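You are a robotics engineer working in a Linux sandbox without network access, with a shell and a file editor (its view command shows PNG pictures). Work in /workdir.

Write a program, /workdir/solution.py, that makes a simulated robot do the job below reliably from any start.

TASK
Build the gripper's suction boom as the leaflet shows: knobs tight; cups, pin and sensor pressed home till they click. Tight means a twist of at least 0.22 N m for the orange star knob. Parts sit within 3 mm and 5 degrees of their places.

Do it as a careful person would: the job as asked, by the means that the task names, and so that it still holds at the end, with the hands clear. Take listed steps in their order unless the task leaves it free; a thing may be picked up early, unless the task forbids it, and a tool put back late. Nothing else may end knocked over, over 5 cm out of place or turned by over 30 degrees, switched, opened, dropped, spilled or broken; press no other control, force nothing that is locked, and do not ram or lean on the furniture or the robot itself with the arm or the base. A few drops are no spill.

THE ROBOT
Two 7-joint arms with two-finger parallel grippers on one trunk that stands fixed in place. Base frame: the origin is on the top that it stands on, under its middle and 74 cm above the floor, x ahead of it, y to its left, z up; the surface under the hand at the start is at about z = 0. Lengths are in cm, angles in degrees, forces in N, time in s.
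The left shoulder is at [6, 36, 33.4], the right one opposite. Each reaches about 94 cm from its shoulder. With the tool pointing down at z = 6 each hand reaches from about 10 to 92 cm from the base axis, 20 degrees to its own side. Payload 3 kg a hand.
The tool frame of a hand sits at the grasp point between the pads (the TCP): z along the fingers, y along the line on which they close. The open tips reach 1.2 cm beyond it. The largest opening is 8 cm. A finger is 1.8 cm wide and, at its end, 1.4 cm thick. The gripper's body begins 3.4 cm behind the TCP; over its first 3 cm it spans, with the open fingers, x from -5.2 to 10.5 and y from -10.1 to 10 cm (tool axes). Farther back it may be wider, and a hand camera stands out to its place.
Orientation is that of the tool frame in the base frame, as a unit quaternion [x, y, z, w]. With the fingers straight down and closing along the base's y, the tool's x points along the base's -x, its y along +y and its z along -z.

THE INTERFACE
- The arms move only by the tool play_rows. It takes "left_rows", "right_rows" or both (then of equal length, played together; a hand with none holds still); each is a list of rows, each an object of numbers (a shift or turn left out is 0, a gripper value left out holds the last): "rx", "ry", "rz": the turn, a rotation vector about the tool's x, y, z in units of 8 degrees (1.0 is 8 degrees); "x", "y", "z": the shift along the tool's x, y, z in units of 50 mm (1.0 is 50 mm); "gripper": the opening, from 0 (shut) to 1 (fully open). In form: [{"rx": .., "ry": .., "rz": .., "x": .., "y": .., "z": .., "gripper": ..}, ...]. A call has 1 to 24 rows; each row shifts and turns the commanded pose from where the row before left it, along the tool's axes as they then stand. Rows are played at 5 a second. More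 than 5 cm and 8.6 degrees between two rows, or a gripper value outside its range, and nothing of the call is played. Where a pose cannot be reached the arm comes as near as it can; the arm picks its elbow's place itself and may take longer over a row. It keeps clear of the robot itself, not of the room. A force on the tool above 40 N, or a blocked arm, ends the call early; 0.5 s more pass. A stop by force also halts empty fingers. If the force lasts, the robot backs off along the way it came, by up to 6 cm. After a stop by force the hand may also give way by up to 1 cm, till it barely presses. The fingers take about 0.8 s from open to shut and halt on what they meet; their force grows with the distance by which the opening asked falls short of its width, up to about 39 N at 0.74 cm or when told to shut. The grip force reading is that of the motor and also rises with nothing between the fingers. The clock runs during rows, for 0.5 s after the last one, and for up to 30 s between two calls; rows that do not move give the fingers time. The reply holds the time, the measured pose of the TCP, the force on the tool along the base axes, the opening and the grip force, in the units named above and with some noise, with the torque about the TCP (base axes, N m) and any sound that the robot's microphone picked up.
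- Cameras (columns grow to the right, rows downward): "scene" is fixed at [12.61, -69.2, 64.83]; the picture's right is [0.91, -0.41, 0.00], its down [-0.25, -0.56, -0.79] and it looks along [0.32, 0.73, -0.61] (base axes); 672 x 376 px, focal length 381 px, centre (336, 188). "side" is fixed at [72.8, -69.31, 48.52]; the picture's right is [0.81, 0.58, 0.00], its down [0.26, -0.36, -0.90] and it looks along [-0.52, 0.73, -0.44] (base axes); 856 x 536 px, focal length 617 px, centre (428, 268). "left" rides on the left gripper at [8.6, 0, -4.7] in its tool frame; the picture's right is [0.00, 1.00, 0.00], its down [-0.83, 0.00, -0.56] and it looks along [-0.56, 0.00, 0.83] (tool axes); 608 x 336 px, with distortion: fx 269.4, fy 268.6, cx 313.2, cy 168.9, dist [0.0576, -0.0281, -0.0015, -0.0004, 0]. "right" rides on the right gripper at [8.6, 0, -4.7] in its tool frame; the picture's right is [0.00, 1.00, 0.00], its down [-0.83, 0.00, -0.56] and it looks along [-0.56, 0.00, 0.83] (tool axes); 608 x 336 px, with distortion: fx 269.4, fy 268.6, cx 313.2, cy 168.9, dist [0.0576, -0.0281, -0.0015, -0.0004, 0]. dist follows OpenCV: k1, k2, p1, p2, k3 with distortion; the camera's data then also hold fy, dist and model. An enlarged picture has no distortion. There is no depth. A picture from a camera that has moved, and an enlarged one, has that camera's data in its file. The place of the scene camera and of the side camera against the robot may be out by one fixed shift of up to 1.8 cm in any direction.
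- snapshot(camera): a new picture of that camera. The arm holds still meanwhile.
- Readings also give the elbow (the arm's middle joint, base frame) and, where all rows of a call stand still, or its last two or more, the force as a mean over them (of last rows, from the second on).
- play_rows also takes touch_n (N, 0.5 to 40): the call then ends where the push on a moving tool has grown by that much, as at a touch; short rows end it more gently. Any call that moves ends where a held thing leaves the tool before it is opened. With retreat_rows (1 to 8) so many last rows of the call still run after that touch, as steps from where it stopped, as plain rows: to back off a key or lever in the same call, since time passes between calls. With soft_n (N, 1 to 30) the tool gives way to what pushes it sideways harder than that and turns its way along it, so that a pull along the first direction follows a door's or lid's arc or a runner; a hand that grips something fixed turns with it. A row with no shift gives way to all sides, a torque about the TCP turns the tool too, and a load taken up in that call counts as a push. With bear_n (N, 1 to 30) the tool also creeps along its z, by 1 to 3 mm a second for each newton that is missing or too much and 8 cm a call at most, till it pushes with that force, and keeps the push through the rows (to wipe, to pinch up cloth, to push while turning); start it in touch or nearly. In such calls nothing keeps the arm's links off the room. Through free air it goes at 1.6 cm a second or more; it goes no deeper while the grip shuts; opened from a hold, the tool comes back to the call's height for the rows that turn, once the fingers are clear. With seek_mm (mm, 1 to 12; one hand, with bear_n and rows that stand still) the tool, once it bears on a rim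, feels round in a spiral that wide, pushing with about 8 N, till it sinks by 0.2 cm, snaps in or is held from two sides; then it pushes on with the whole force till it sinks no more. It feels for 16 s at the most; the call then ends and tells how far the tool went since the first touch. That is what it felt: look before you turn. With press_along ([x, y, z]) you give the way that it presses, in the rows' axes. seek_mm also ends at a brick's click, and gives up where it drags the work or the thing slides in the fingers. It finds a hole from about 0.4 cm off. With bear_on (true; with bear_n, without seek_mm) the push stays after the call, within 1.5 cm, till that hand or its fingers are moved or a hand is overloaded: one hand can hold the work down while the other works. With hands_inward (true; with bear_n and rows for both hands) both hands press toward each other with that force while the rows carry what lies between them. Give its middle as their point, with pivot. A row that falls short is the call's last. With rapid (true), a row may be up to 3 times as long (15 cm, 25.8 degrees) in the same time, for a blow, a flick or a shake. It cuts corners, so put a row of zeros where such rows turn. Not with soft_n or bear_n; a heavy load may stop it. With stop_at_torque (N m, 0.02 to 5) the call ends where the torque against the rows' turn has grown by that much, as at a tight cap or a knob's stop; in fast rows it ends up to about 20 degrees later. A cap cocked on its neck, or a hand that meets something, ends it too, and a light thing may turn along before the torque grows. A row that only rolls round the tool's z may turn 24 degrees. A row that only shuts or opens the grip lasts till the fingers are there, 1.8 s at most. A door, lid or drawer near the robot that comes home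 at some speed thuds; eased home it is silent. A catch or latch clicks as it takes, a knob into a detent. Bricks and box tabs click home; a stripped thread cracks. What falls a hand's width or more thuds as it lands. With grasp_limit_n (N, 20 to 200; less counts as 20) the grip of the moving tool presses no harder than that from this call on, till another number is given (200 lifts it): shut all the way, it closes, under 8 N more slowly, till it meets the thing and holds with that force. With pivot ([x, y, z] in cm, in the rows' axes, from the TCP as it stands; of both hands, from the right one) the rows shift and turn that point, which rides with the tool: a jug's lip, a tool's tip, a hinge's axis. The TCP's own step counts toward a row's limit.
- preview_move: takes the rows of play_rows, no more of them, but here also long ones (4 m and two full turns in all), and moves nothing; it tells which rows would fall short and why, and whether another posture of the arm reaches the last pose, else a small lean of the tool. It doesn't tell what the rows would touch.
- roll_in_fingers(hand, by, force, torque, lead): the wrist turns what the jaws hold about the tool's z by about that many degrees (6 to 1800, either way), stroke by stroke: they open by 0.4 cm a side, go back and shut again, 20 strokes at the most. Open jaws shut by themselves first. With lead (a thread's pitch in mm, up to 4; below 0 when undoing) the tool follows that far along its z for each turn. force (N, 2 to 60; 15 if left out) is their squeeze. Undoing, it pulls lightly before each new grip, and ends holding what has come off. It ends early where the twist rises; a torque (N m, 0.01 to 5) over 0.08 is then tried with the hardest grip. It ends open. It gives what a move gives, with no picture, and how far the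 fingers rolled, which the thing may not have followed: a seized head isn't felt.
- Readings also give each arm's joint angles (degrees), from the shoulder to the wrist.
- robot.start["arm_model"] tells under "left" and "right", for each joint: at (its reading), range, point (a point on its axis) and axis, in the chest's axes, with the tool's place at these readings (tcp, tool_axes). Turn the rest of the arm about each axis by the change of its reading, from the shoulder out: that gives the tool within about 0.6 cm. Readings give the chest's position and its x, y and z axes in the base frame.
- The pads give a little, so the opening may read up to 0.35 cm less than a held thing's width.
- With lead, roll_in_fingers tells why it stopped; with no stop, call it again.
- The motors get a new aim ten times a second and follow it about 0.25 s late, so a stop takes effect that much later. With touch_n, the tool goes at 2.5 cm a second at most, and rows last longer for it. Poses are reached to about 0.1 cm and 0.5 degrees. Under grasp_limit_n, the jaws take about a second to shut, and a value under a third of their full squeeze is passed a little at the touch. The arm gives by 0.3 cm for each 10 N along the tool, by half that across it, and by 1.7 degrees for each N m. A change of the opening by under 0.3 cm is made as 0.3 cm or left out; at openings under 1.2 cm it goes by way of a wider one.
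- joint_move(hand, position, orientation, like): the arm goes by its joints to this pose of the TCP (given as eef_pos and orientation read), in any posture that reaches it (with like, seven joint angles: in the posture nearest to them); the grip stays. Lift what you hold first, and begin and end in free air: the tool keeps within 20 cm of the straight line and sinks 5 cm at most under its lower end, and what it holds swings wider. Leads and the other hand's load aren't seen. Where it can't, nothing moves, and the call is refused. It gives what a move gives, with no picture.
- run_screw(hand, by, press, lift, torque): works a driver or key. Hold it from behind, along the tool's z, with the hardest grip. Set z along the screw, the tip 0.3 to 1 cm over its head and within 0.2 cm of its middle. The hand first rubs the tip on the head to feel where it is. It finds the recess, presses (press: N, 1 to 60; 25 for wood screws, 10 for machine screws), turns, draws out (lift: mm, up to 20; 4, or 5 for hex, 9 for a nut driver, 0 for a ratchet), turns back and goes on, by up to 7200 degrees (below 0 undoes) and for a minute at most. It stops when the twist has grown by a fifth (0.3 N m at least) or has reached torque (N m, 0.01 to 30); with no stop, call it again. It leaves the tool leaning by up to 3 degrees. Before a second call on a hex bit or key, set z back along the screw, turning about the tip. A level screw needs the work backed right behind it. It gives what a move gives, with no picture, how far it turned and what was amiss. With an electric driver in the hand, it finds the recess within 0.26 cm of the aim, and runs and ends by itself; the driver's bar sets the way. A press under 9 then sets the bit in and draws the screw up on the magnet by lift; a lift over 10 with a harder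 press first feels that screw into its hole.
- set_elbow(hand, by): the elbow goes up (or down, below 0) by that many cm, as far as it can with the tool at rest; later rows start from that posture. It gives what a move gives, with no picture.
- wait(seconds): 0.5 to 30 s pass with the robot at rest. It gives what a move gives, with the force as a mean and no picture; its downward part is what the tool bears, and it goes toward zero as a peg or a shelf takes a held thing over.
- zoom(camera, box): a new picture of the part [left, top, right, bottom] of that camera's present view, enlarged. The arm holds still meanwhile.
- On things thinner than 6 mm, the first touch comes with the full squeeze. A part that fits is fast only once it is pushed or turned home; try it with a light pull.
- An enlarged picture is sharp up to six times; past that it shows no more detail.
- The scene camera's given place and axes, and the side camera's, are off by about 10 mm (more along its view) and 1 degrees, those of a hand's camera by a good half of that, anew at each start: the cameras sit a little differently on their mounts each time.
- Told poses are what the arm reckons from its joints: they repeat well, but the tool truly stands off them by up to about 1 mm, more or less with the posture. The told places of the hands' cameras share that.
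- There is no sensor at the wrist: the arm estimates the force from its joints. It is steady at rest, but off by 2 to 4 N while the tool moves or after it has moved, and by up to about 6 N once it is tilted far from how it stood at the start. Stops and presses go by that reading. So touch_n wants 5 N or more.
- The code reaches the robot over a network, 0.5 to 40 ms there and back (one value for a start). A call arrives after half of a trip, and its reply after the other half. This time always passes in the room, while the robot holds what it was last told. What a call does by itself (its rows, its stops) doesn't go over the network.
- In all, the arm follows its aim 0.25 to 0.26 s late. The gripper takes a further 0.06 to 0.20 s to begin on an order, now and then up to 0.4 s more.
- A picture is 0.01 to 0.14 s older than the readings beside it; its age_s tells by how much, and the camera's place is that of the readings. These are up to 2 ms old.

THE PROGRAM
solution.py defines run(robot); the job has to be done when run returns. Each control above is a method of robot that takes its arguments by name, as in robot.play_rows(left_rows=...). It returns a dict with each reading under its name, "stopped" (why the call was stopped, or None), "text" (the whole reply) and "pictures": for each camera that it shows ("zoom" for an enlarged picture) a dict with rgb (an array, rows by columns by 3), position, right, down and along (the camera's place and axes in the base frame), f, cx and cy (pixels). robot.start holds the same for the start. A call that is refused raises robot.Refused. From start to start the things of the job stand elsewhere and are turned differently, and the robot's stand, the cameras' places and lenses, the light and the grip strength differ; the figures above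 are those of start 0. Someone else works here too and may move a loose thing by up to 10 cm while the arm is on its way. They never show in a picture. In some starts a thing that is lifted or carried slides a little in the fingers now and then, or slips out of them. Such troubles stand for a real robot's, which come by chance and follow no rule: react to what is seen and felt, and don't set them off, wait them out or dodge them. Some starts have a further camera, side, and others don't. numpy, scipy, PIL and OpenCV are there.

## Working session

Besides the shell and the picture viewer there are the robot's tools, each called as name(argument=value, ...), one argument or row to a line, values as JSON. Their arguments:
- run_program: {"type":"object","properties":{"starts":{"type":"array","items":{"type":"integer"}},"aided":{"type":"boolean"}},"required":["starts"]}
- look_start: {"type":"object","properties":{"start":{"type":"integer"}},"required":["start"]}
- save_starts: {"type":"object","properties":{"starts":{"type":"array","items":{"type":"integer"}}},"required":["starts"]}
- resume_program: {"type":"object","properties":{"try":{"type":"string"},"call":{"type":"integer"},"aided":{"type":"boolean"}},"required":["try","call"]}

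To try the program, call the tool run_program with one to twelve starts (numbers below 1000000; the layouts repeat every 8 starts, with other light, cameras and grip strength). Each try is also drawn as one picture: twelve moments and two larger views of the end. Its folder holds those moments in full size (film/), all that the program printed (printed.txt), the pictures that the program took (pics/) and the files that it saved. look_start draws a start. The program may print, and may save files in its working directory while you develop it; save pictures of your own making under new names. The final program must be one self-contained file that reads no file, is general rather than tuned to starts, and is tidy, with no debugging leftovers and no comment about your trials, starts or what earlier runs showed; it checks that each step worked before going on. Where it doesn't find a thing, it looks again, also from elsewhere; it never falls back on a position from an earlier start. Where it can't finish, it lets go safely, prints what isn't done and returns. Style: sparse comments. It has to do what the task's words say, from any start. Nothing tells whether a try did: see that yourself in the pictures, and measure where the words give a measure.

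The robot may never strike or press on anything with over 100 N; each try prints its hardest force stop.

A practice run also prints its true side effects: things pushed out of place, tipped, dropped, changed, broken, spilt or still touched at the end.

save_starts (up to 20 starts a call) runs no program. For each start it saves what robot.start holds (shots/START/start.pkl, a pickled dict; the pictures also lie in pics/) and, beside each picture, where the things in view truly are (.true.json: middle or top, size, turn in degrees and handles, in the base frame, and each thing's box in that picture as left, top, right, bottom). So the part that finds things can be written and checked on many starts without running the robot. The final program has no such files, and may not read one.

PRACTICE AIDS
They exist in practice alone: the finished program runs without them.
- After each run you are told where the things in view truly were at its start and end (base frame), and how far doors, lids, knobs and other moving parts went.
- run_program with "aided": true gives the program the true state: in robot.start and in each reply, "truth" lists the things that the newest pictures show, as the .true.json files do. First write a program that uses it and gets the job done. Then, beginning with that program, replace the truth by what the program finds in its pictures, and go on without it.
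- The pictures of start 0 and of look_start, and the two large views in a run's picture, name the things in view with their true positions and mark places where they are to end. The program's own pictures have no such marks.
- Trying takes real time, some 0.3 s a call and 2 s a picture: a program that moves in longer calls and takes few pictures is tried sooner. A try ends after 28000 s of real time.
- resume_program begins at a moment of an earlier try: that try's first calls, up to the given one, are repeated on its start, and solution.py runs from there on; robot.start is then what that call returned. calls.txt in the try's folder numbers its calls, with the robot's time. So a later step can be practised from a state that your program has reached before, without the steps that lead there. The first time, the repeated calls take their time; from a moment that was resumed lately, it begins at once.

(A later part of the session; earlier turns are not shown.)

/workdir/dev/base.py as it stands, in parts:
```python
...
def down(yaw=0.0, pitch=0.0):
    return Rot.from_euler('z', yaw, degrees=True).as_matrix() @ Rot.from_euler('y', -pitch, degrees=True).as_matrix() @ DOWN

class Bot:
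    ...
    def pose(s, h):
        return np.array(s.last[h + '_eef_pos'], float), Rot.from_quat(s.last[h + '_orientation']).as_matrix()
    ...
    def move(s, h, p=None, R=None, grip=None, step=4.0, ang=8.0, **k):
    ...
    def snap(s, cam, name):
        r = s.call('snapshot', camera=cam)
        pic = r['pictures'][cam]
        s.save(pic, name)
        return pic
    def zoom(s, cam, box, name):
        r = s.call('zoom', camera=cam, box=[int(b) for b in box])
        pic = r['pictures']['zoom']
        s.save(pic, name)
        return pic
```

View /workdir/tmp/a.png

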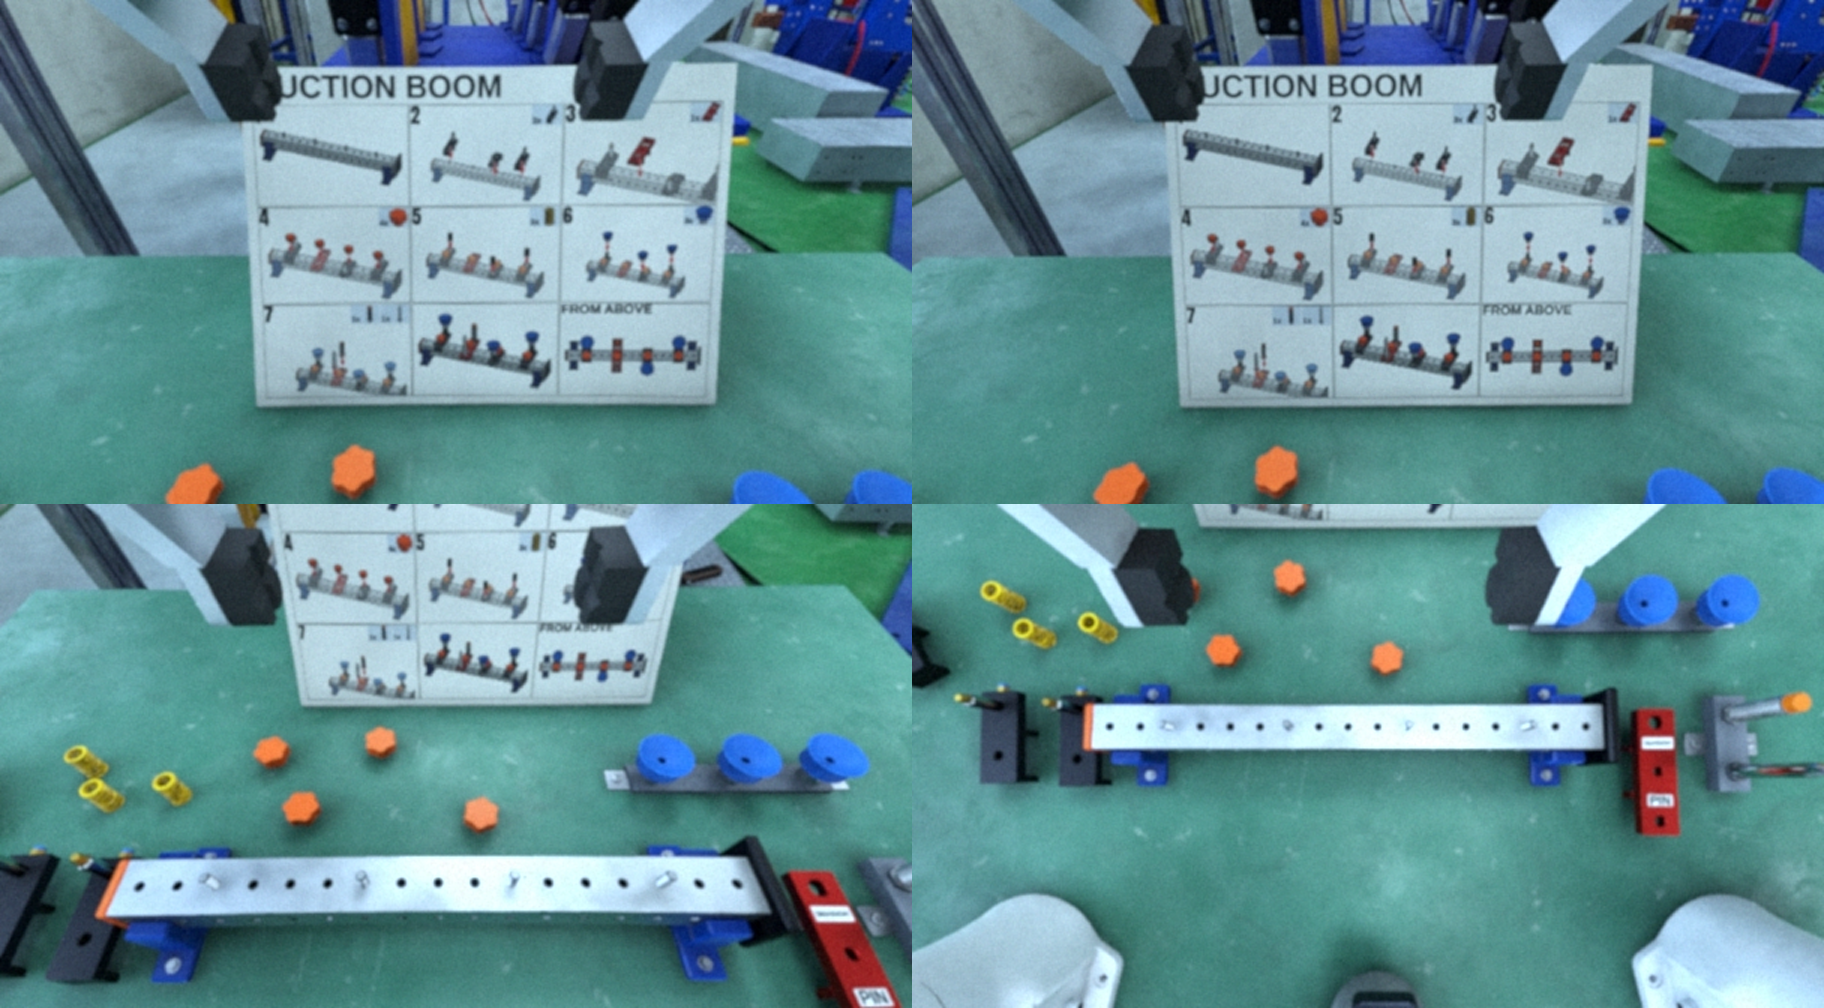

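```bash
cd /workdir; cat >> dev/base.py <<'EOF'

def project(pic, P):
    d = np.atleast_2d(P) - pic['position']
    z = d @ pic['along']
    return np.c_[pic['cx'] + pic['f'] * (d @ pic['right']) / z, pic['cy'] + pic.get('fy', pic['f']) * (d @ pic['down']) / z]

def zoom_at(b, cam, P, half, name):
    """half: cm"""
    st = b.r.start['pictures'][cam]
    p, R = b.pose(cam)
    pic = dict(st)
    pic['position'] = p + R @ np.array([8.6, 0, -4.7])
    pic['right'] = R @ np.array([0, 1., 0]); pic['down'] = R @ np.array([-0.8266, 0, -0.5627]); pic['along'] = R @ np.array([-0.5627, 0, 0.8266])
    u, v = project(pic, np.array(P, float))[0]
    w = half * pic['f'] / ((np.array(P) - pic['position']) @ pic['along'])
    h = w * 336 / 608
    return b.zoom(cam, [max(0, u - w), max(0, v - h), min(608, u + w), min(336, v + h)], name)
EOF
cat dev/base.py > solution.py; cat >> solution.py <<'EOF'

def run(robot):
    b = Bot(robot)
    r = b.move('right', [45, -35, 35])
    r = b.move('left', [42, 3, 32], down(0, 20))
    Xs = [255, 410, 562, 725]; Ys = [100, 207, 303, 400]
    for i in range(3):
        for j in range(3):
            b.zoom('left', [608 - Xs[j + 1] / 1.5, 336 - Ys[i + 1] / 1.5, 608 - Xs[j] / 1.5, 336 - Ys[i] / 1.5], f'p{i}{j}')
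    b.move('left', [25, 38, 16], down(0, 0))
    zoom_at(b, 'left', [30, 38.3, 3], 9, 'arm0')
    b.move('left', [30, 25, 14], down(90, 15))
    b.snap('left', 'x')
    zoom_at(b, 'left', [30, 38.3, 3], 9, 'arm1')
    zoom_at(b, 'left', [40.3, 50.4, 3.5], 9, 'arm2')
    zoom_at(b, 'left', [41, 33, 1.7], 6, 'spr')
    b.move('left', [30, 25, 25], down(0, 0))
    b.move('left', [22, 12, 13], down(0, 20))
    b.snap('left', 'x')
    zoom_at(b, 'left', [30, 17, 8], 5, 'stud')
    zoom_at(b, 'left', [47, 9.4, 1], 4, 'knob')
    b.move('left', [40, 30, 30], down(0, 0))
    b.move('right', [22, -30, 17], down(0, 0))
    b.snap('right', 'x')
    zoom_at(b, 'right', [26, -28.3, 2], 10, 'blk')
    zoom_at(b, 'right', [43, -27, 3], 6, 'cup')
    zoom_at(b, 'right', [29, -37, 5], 12, 'pin')
    for c in ['side']:
        b.zoom(c, [220, 340, 380, 480], 's1')
        b.zoom(c, [340, 350, 520, 530], 's2')
        b.zoom(c, [530, 185, 680, 270], 's3')
        b.zoom(c, [480, 260, 630, 345], 's4')
        b.zoom(c, [335, 280, 480, 390], 's5')
EOF
```

```text
(no output)
```

run_program(
  starts=[0],
  aided=true,
)

```text
start 0: the program ran to its end; ended at 18 s after 34 calls; force stops 0; side effects: none; picture: runs/003_start0/film.png
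truly, at the start (base frame, cm): black cup arm middle [29.5, 30.5, 3.7], turned -88.0 degrees; yellow stem spring middle [41.3, 29.7, 1.7], turned -90.0 degrees; black cup arm middle [29.9, 38.3, 3.7], turned -87.0 degrees; yellow stem spring middle [40.6, 36.3, 1.7], turned -73.0 degrees; black cup arm middle [40.3, 50.4, 3.7], turned -60.0 degrees; yellow stem spring middle [44.6, 39.7, 1.7], turned -78.0 degrees; red locator block middle [26.0, -28.3, 1.5], turned -91.0 degrees; blue bellows cup middle [43.0, -19.0, 2.9], turned -90.0 degrees; blue bellows cup middle [43.0, -27.0, 2.9], turned -90.0 degrees; blue bellows cup middle [43.0, -35.0, 2.9], turned -90.0 degrees; tall locating pin middle [26.0, -37.0, 5.6], turned -90.0 degrees; orange-tipped sensor middle [32.0, -37.0, 4.6], turned -90.0 degrees; orange star knob middle [45.7, 20.9, 1.2], turned -68.0 degrees; orange star knob middle [38.1, -1.1, 1.2], turned -70.0 degrees; orange star knob middle [38.9, 16.4, 1.2], turned -90.0 degrees; orange star knob middle [47.0, 9.4, 1.2], turned -112.0 degrees
truly, at the end (base frame, cm): black cup arm middle [29.5, 30.5, 3.7], turned -88.0 degrees; yellow stem spring middle [41.3, 29.7, 1.7], turned -90.0 degrees; black cup arm middle [29.9, 38.3, 3.7], turned -87.0 degrees; yellow stem spring middle [40.6, 36.3, 1.7], turned -73.0 degrees; black cup arm middle [40.3, 50.4, 3.7], turned -60.0 degrees; yellow stem spring middle [44.6, 39.7, 1.7], turned -78.0 degrees; red locator block middle [26.0, -28.3, 1.5], turned -91.0 degrees; blue bellows cup middle [43.0, -19.0, 2.9], turned -90.0 degrees; blue bellows cup middle [43.0, -27.0, 2.9], turned -90.0 degrees; blue bellows cup middle [43.0, -35.0, 2.9], turned -90.0 degrees; tall locating pin middle [26.0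, -37.0, 5.6], turned -90.0 degrees; orange-tipped sensor middle [32.0, -37.0, 4.6], turned -90.0 degrees; orange star knob middle [45.7, 20.9, 1.2], turned -68.0 degrees; orange star knob middle [38.1, -1.1, 1.2], turned -70.0 degrees; orange star knob middle [38.9, 16.4, 1.2], turned -90.0 degrees; orange star knob middle [47.0, 9.4, 1.2], turned -112.0 degrees
right move [ 45. -35.  35.] -> [ 44.92 -35.07  34.93] ang err 0.16 None [-0.8, -1.2, 2.3] 8.01 1.8 []
left move [42.  3. 32.] -> [41.96  2.95 32.04] ang err 0.17 None [1.1, -0.6, -0.2] 8.01 3.9 []
left move [25. 38. 16.] -> [30.7  26.34 21.35] ang err 6.66 None [0.3, -0.3, -0.3] 8.01 7.5 []
left move [30. 25. 14.] -> [29.97 25.07 13.99] ang err 0.20 None [-0.3, -0.6, 0.1] 8.01 10.4 []
left move [30. 25. 25.] -> [30.07 25.01 25.09] ang err 0.28 None [1.0, 0.0, -0.6] 8.01 13.4 []
left move [22. 12. 13.] -> [27.34 20.39 20.85] ang err 13.12 None [-0.3, 0.2, -0.7] 8.01 14.5 []
left move [40. 30. 30.] -> [35.85 26.69 26.98] ang err 2.19 None [0.3, 0.2, -1.0] 8.01 15.8 []
right move [ 22. -30.  17.] -> [ 29.34 -31.66  22.78] ang err 0.16 None [0.1, -1.5, 0.5] 8.01 18.4 []
```

```bash
cd /workdir; cat > dev/mont.py <<'EOF'
import sys,cv2,numpy as np,pickle
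def load(f):
    if f.endswith('.pkl'): return pickle.load(open(f,'rb'))['rgb'][:,:,::-1].copy()
    return cv2.imread(f)
def mont(files,out,cols=3,w=608,flip=True,label=True):
    ims=[]
    for f in files:
        im=load(f) if isinstance(f,str) else f
        if flip: im=im[::-1,::-1]
        h=int(round(im.shape[0]*w/im.shape[1]))
        im=cv2.resize(im,(w,h),interpolation=cv2.INTER_CUBIC if w>im.shape[1] else cv2.INTER_AREA)
        if label and isinstance(f,str): cv2.putText(im,f.split('/')[-1],(3,14),0,0.45,(0,255,255),1)
        ims.append(im)
    rows=[]
    for i in range(0,len(ims),cols):
        r=ims[i:i+cols]; H=max(x.shape[0] for x in r)
        r=[np.pad(x,((0,H-x.shape[0]),(0,0),(0,0))) for x in r]
        while len(r)<cols: r.append(np.zeros_like(r[0]))
        rows.append(np.hstack(r))
    cv2.imwrite(out,np.vstack(rows))
if __name__=='__main__':
    out,cols,w,flip=sys.argv[1:5]
    mont(sys.argv[5:],out,int(cols),int(w),flip=='1')
EOF
R=runs/003_start0; python3 dev/mont.py tmp/a.png 3 608 1 $R/p??.pkl;  python3 dev/mont.py tmp/b.png 3 608 1 $R/{arm0,arm1,arm2,spr,stud,knob,blk,cup,pin}.pkl; python3 dev/mont.py tmp/c.png 3 608 0 $R/s?.pkl; python3 -c "
import pickle,glob
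for f in sorted(glob.glob('$R/*.pkl')):
    p=pickle.load(open(f,'rb')); print(f,p['rgb'].shape,p['f'],p['cx'],p['cy'],p['along'])"
```

```text
runs/003_start0/arm0.pkl (333, 608, 3) 748.6 -86.7 434.5 [ 0.6545  0.0035 -0.7561]
runs/003_start0/arm1.pkl (333, 608, 3) 872.6 305.9 9.4 [ 0.0019  0.7591 -0.6511]
runs/003_start0/arm2.pkl (333, 608, 3) 1170.5 644.7 -262.6 [ 0.002   0.759  -0.6511]
runs/003_start0/blk.pkl (333, 608, 3) 740.5 202.5 463.3 [ 0.5639 -0.0014 -0.8258]
runs/003_start0/cup.pkl (333, 608, 3) 1659.3 69.3 -62.5 [ 0.5639 -0.0013 -0.8258]
runs/003_start0/knob.pkl (333, 608, 3) 2708.1 1119.0 -281.1 [ 6.571e-01  2.000e-04 -7.537e-01]
runs/003_start0/p00.pkl (333, 608, 3) 1265.0 -34.7 -136.0 [ 0.8126 -0.003  -0.5828]
runs/003_start0/p01.pkl (333, 608, 3) 1267.9 442.8 -137.1 [ 0.8126 -0.003  -0.5828]
runs/003_start0/p02.pkl (333, 608, 3) 1267.9 926.4 -135.5 [ 0.8126 -0.0031 -0.5828]
runs/003_start0/p10.pkl (333, 608, 3) 1399.0 -70.7 181.2 [ 0.8126 -0.0032 -0.5828]
runs/003_start0/p11.pkl (333, 608, 3) 1399.0 457.2 181.2 [ 0.8125 -0.0032 -0.5828]
runs/003_start0/p12.pkl (333, 608, 3) 1404.3 994.2 181.0 [ 0.8125 -0.0033 -0.5828]
runs/003_start0/p20.pkl (333, 608, 3) 1383.0 -65.9 509.8 [ 0.8125 -0.0033 -0.5828]
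runs/003_start0/p21.pkl (333, 608, 3) 1388.3 455.7 511.7 [ 0.8125 -0.0033 -0.5828]
runs/003_start0/p22.pkl (333, 608, 3) 1384.8 983.2 507.9 [ 0.8125 -0.0033 -0.5828]
runs/003_start0/pin.pkl (333, 608, 3) 590.6 435.5 312.6 [ 0.5638 -0.0012 -0.8259]
runs/003_start0/s1.pkl (536, 856, 3) 2360.5 918.1 -275.7 [-0.521   0.7314 -0.44  ]
runs/003_start0/s2.pkl (536, 856, 3) 1836.0 422.0 -244.2 [-0.521   0.7314 -0.44  ]
runs/003_start0/s3.pkl (536, 856, 3) 3518.5 -582.1 499.1 [-0.521   0.7314 -0.44  ]
runs/003_start0/s4.pkl (536, 856, 3) 3518.5 -296.7 71.1 [-0.521   0.7314 -0.44  ]
runs/003_start0/s5.pkl (536, 856, 3) 3004.3 527.9 -58.5 [-0.521   0.7314 -0.44  ]
runs/003_start0/spr.pkl (333, 608, 3) 1150.9 853.9 152.9 [ 0.0021  0.759  -0.6511]
runs/003_start0/stud.pkl (333, 608, 3) 1211.9 507.3 287.1 [ 6.572e-01  2.000e-04 -7.537e-01]
runs/003_start0/x.pkl (336, 608, 3) 269.4 313.2 168.9 [ 0.564  -0.0014 -0.8258]
```

View /workdir/tmp/a.png

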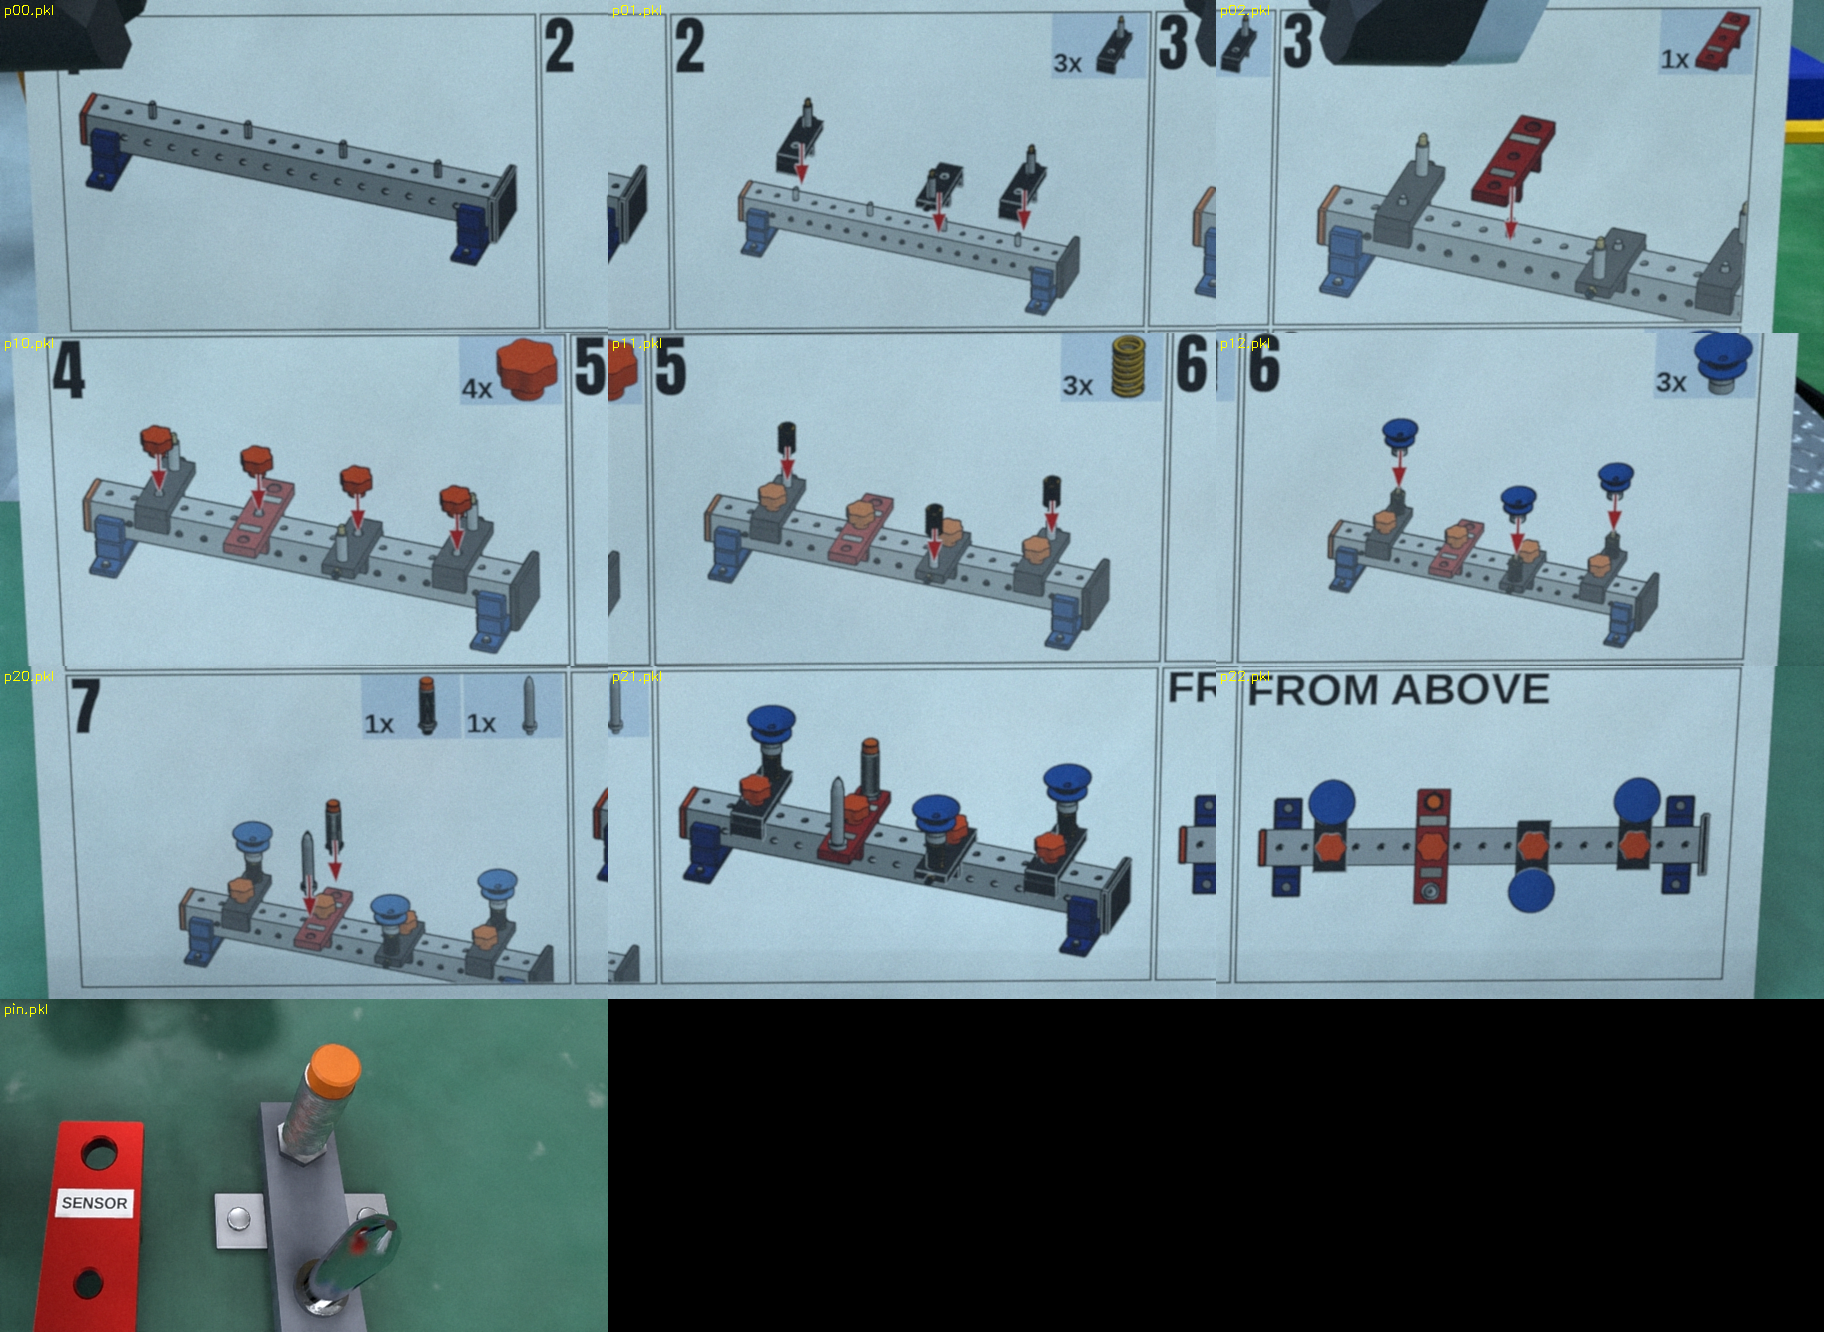

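View /workdir/tmp/b.png

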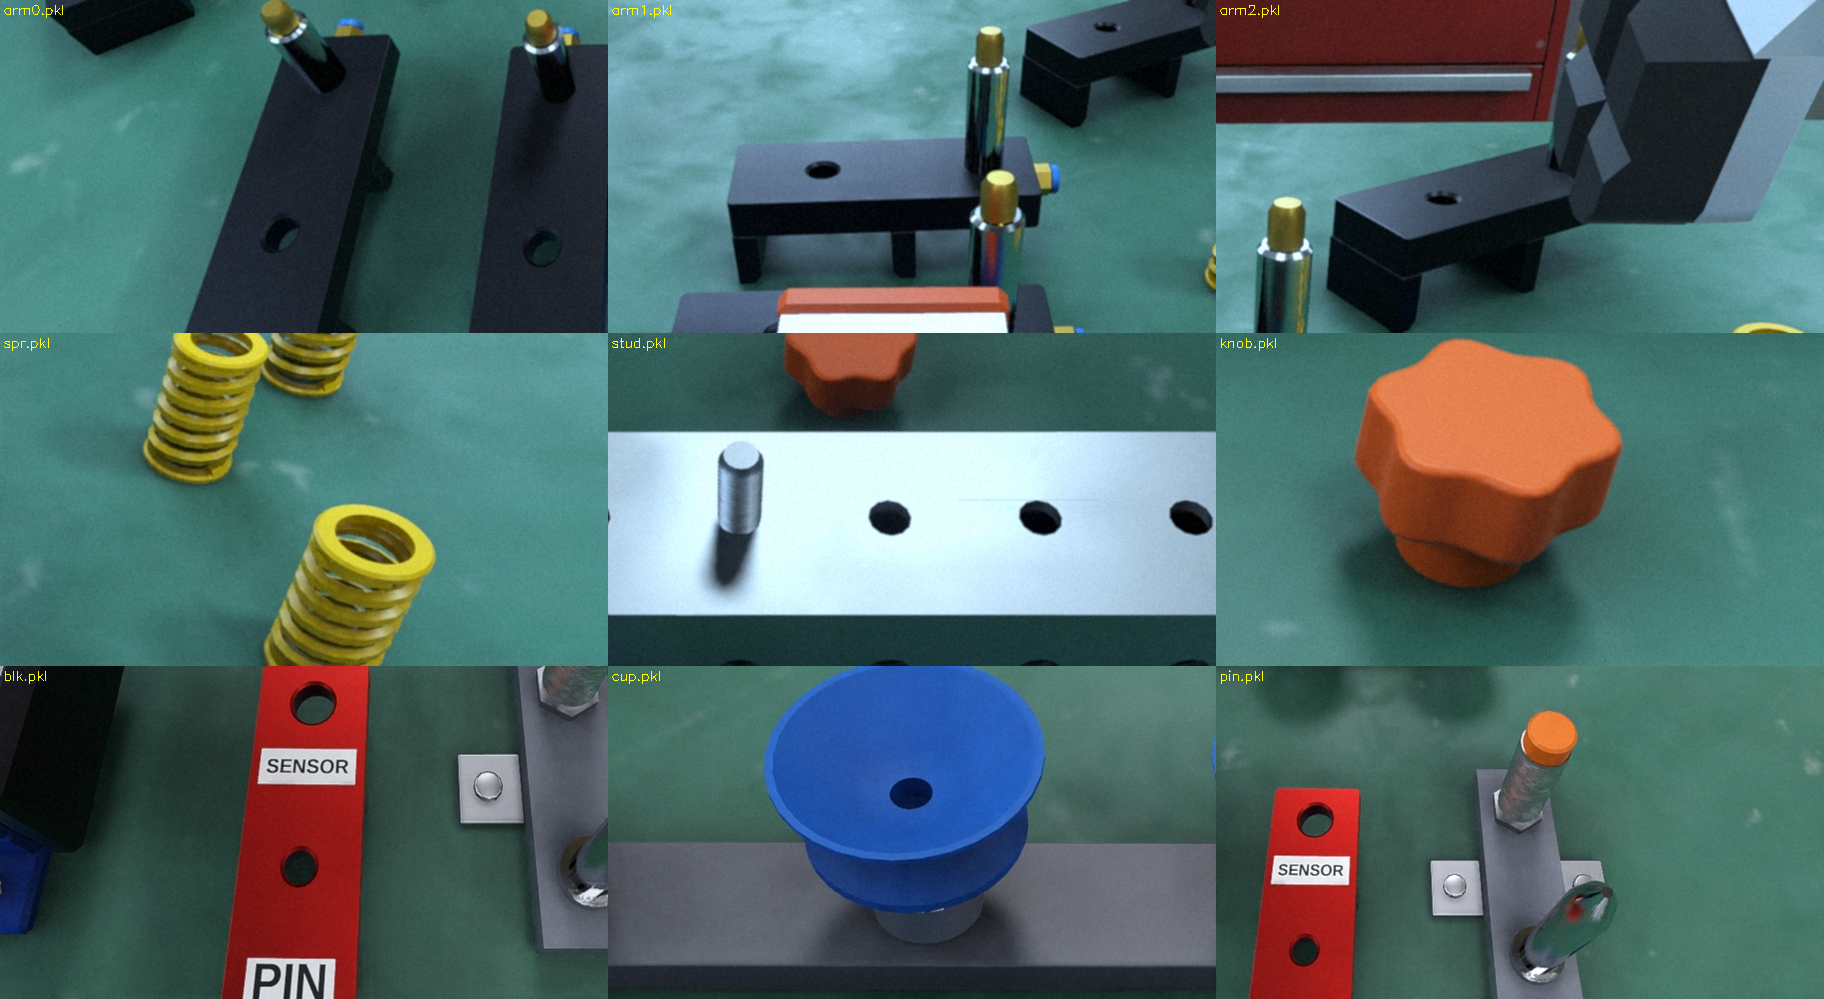

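View /workdir/tmp/c.png

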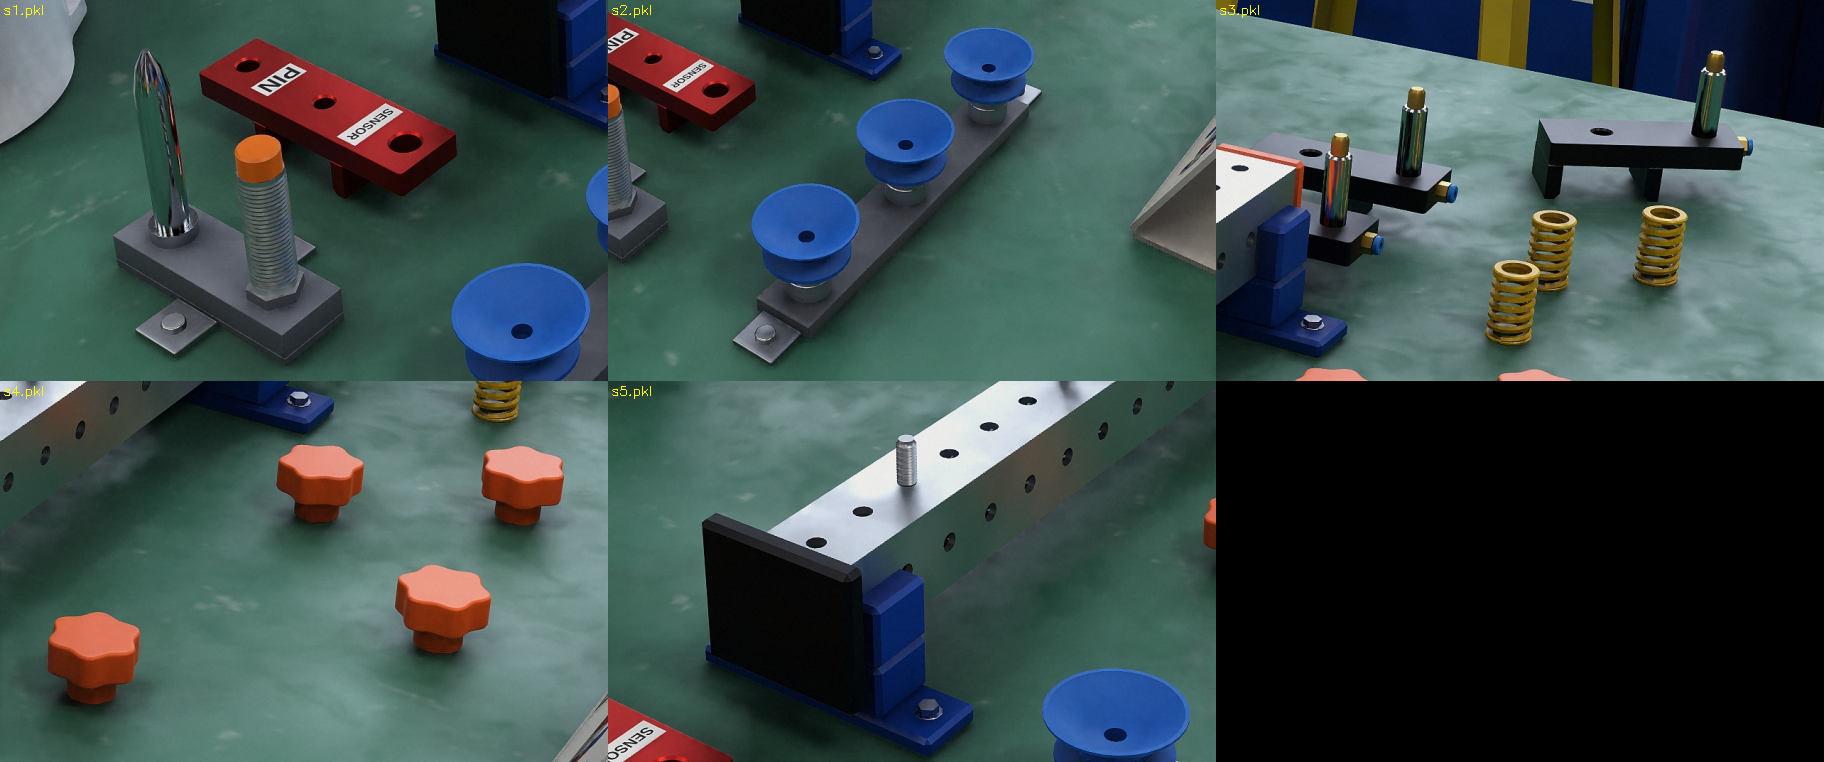

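```bash
cd /workdir; cat dev/base.py > solution.py; cat >> solution.py <<'EOF'

def run(robot):
    b = Bot(robot)
    r = b.move('right', [45, -35, 35])
    r = b.move('left', [42, 3, 32], down(0, 20))
    b.snap('left', 'a')
    b.zoom('left', [0, 0, 608, 200], 'b')
    r = b.move('left', [35, 3, 35], down(0, -30))
    b.snap('left', 'c')
    if abs(robot.start['left_eef_pos'][1] - 26.29) > 0.1:
        return
    for i in range(4):
        r = robot.play_rows(left_rows=[dict(x=0)])
        print('zero', r['left_eef_pos'], r['left_orientation'])
    for i in range(6):
        r = robot.play_rows(left_rows=[dict(y=0.01)])
        print('0.5mm', r['left_eef_pos'], r['left_orientation'])
    for i in range(6):
        r = robot.play_rows(left_rows=[dict(y=0.8 * (-1) ** i)] * 2)
        print('8cm', r['left_eef_pos'], r['left_orientation'])
    b.last = r
    r = b.move('left', [42, 20, 25], down(0, 0))
    r = b.move('right', [42, -10, 18], down(90, 56))
    b.snap('right', 'g0')
    b.zoom('right', [150, 80, 470, 300], 'g1')
    r = b.move('left', [42, 20, 25], down(90, 0))
    b.zoom('right', [50, 30, 570, 336], 'g2')
    r = b.move('left', [42, 20, 25], down(-90, 0), grip=0)
    b.zoom('right', [50, 30, 570, 336], 'g3')
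    r = b.move('left', [42, 30, 20], down(0, 0))
    p0, R0 = b.pose('left')
    for p, yaw, pit in [([25, 38, 3], 0, 0), ([25, 38, 3], 0, -30), ([25, 38, 3], 180, 0), ([12, 51.4, 3], 0, 0), ([12, 51.4, 3], 170, 0), ([21.7, 30, 3], 0, 0), ([21.7, 30, 3], 180, 0), ([29, 30.5, 3], 0, 0)]:
        rows = b.rows(p0, R0, np.array(p, float), down(yaw, pit), 5, 20)
        r = robot.preview_move(left_rows=rows)
        print(p, yaw, pit, {k: v for k, v in r.items() if k not in ('truth',)})
EOF
```

```text
(no output)
```

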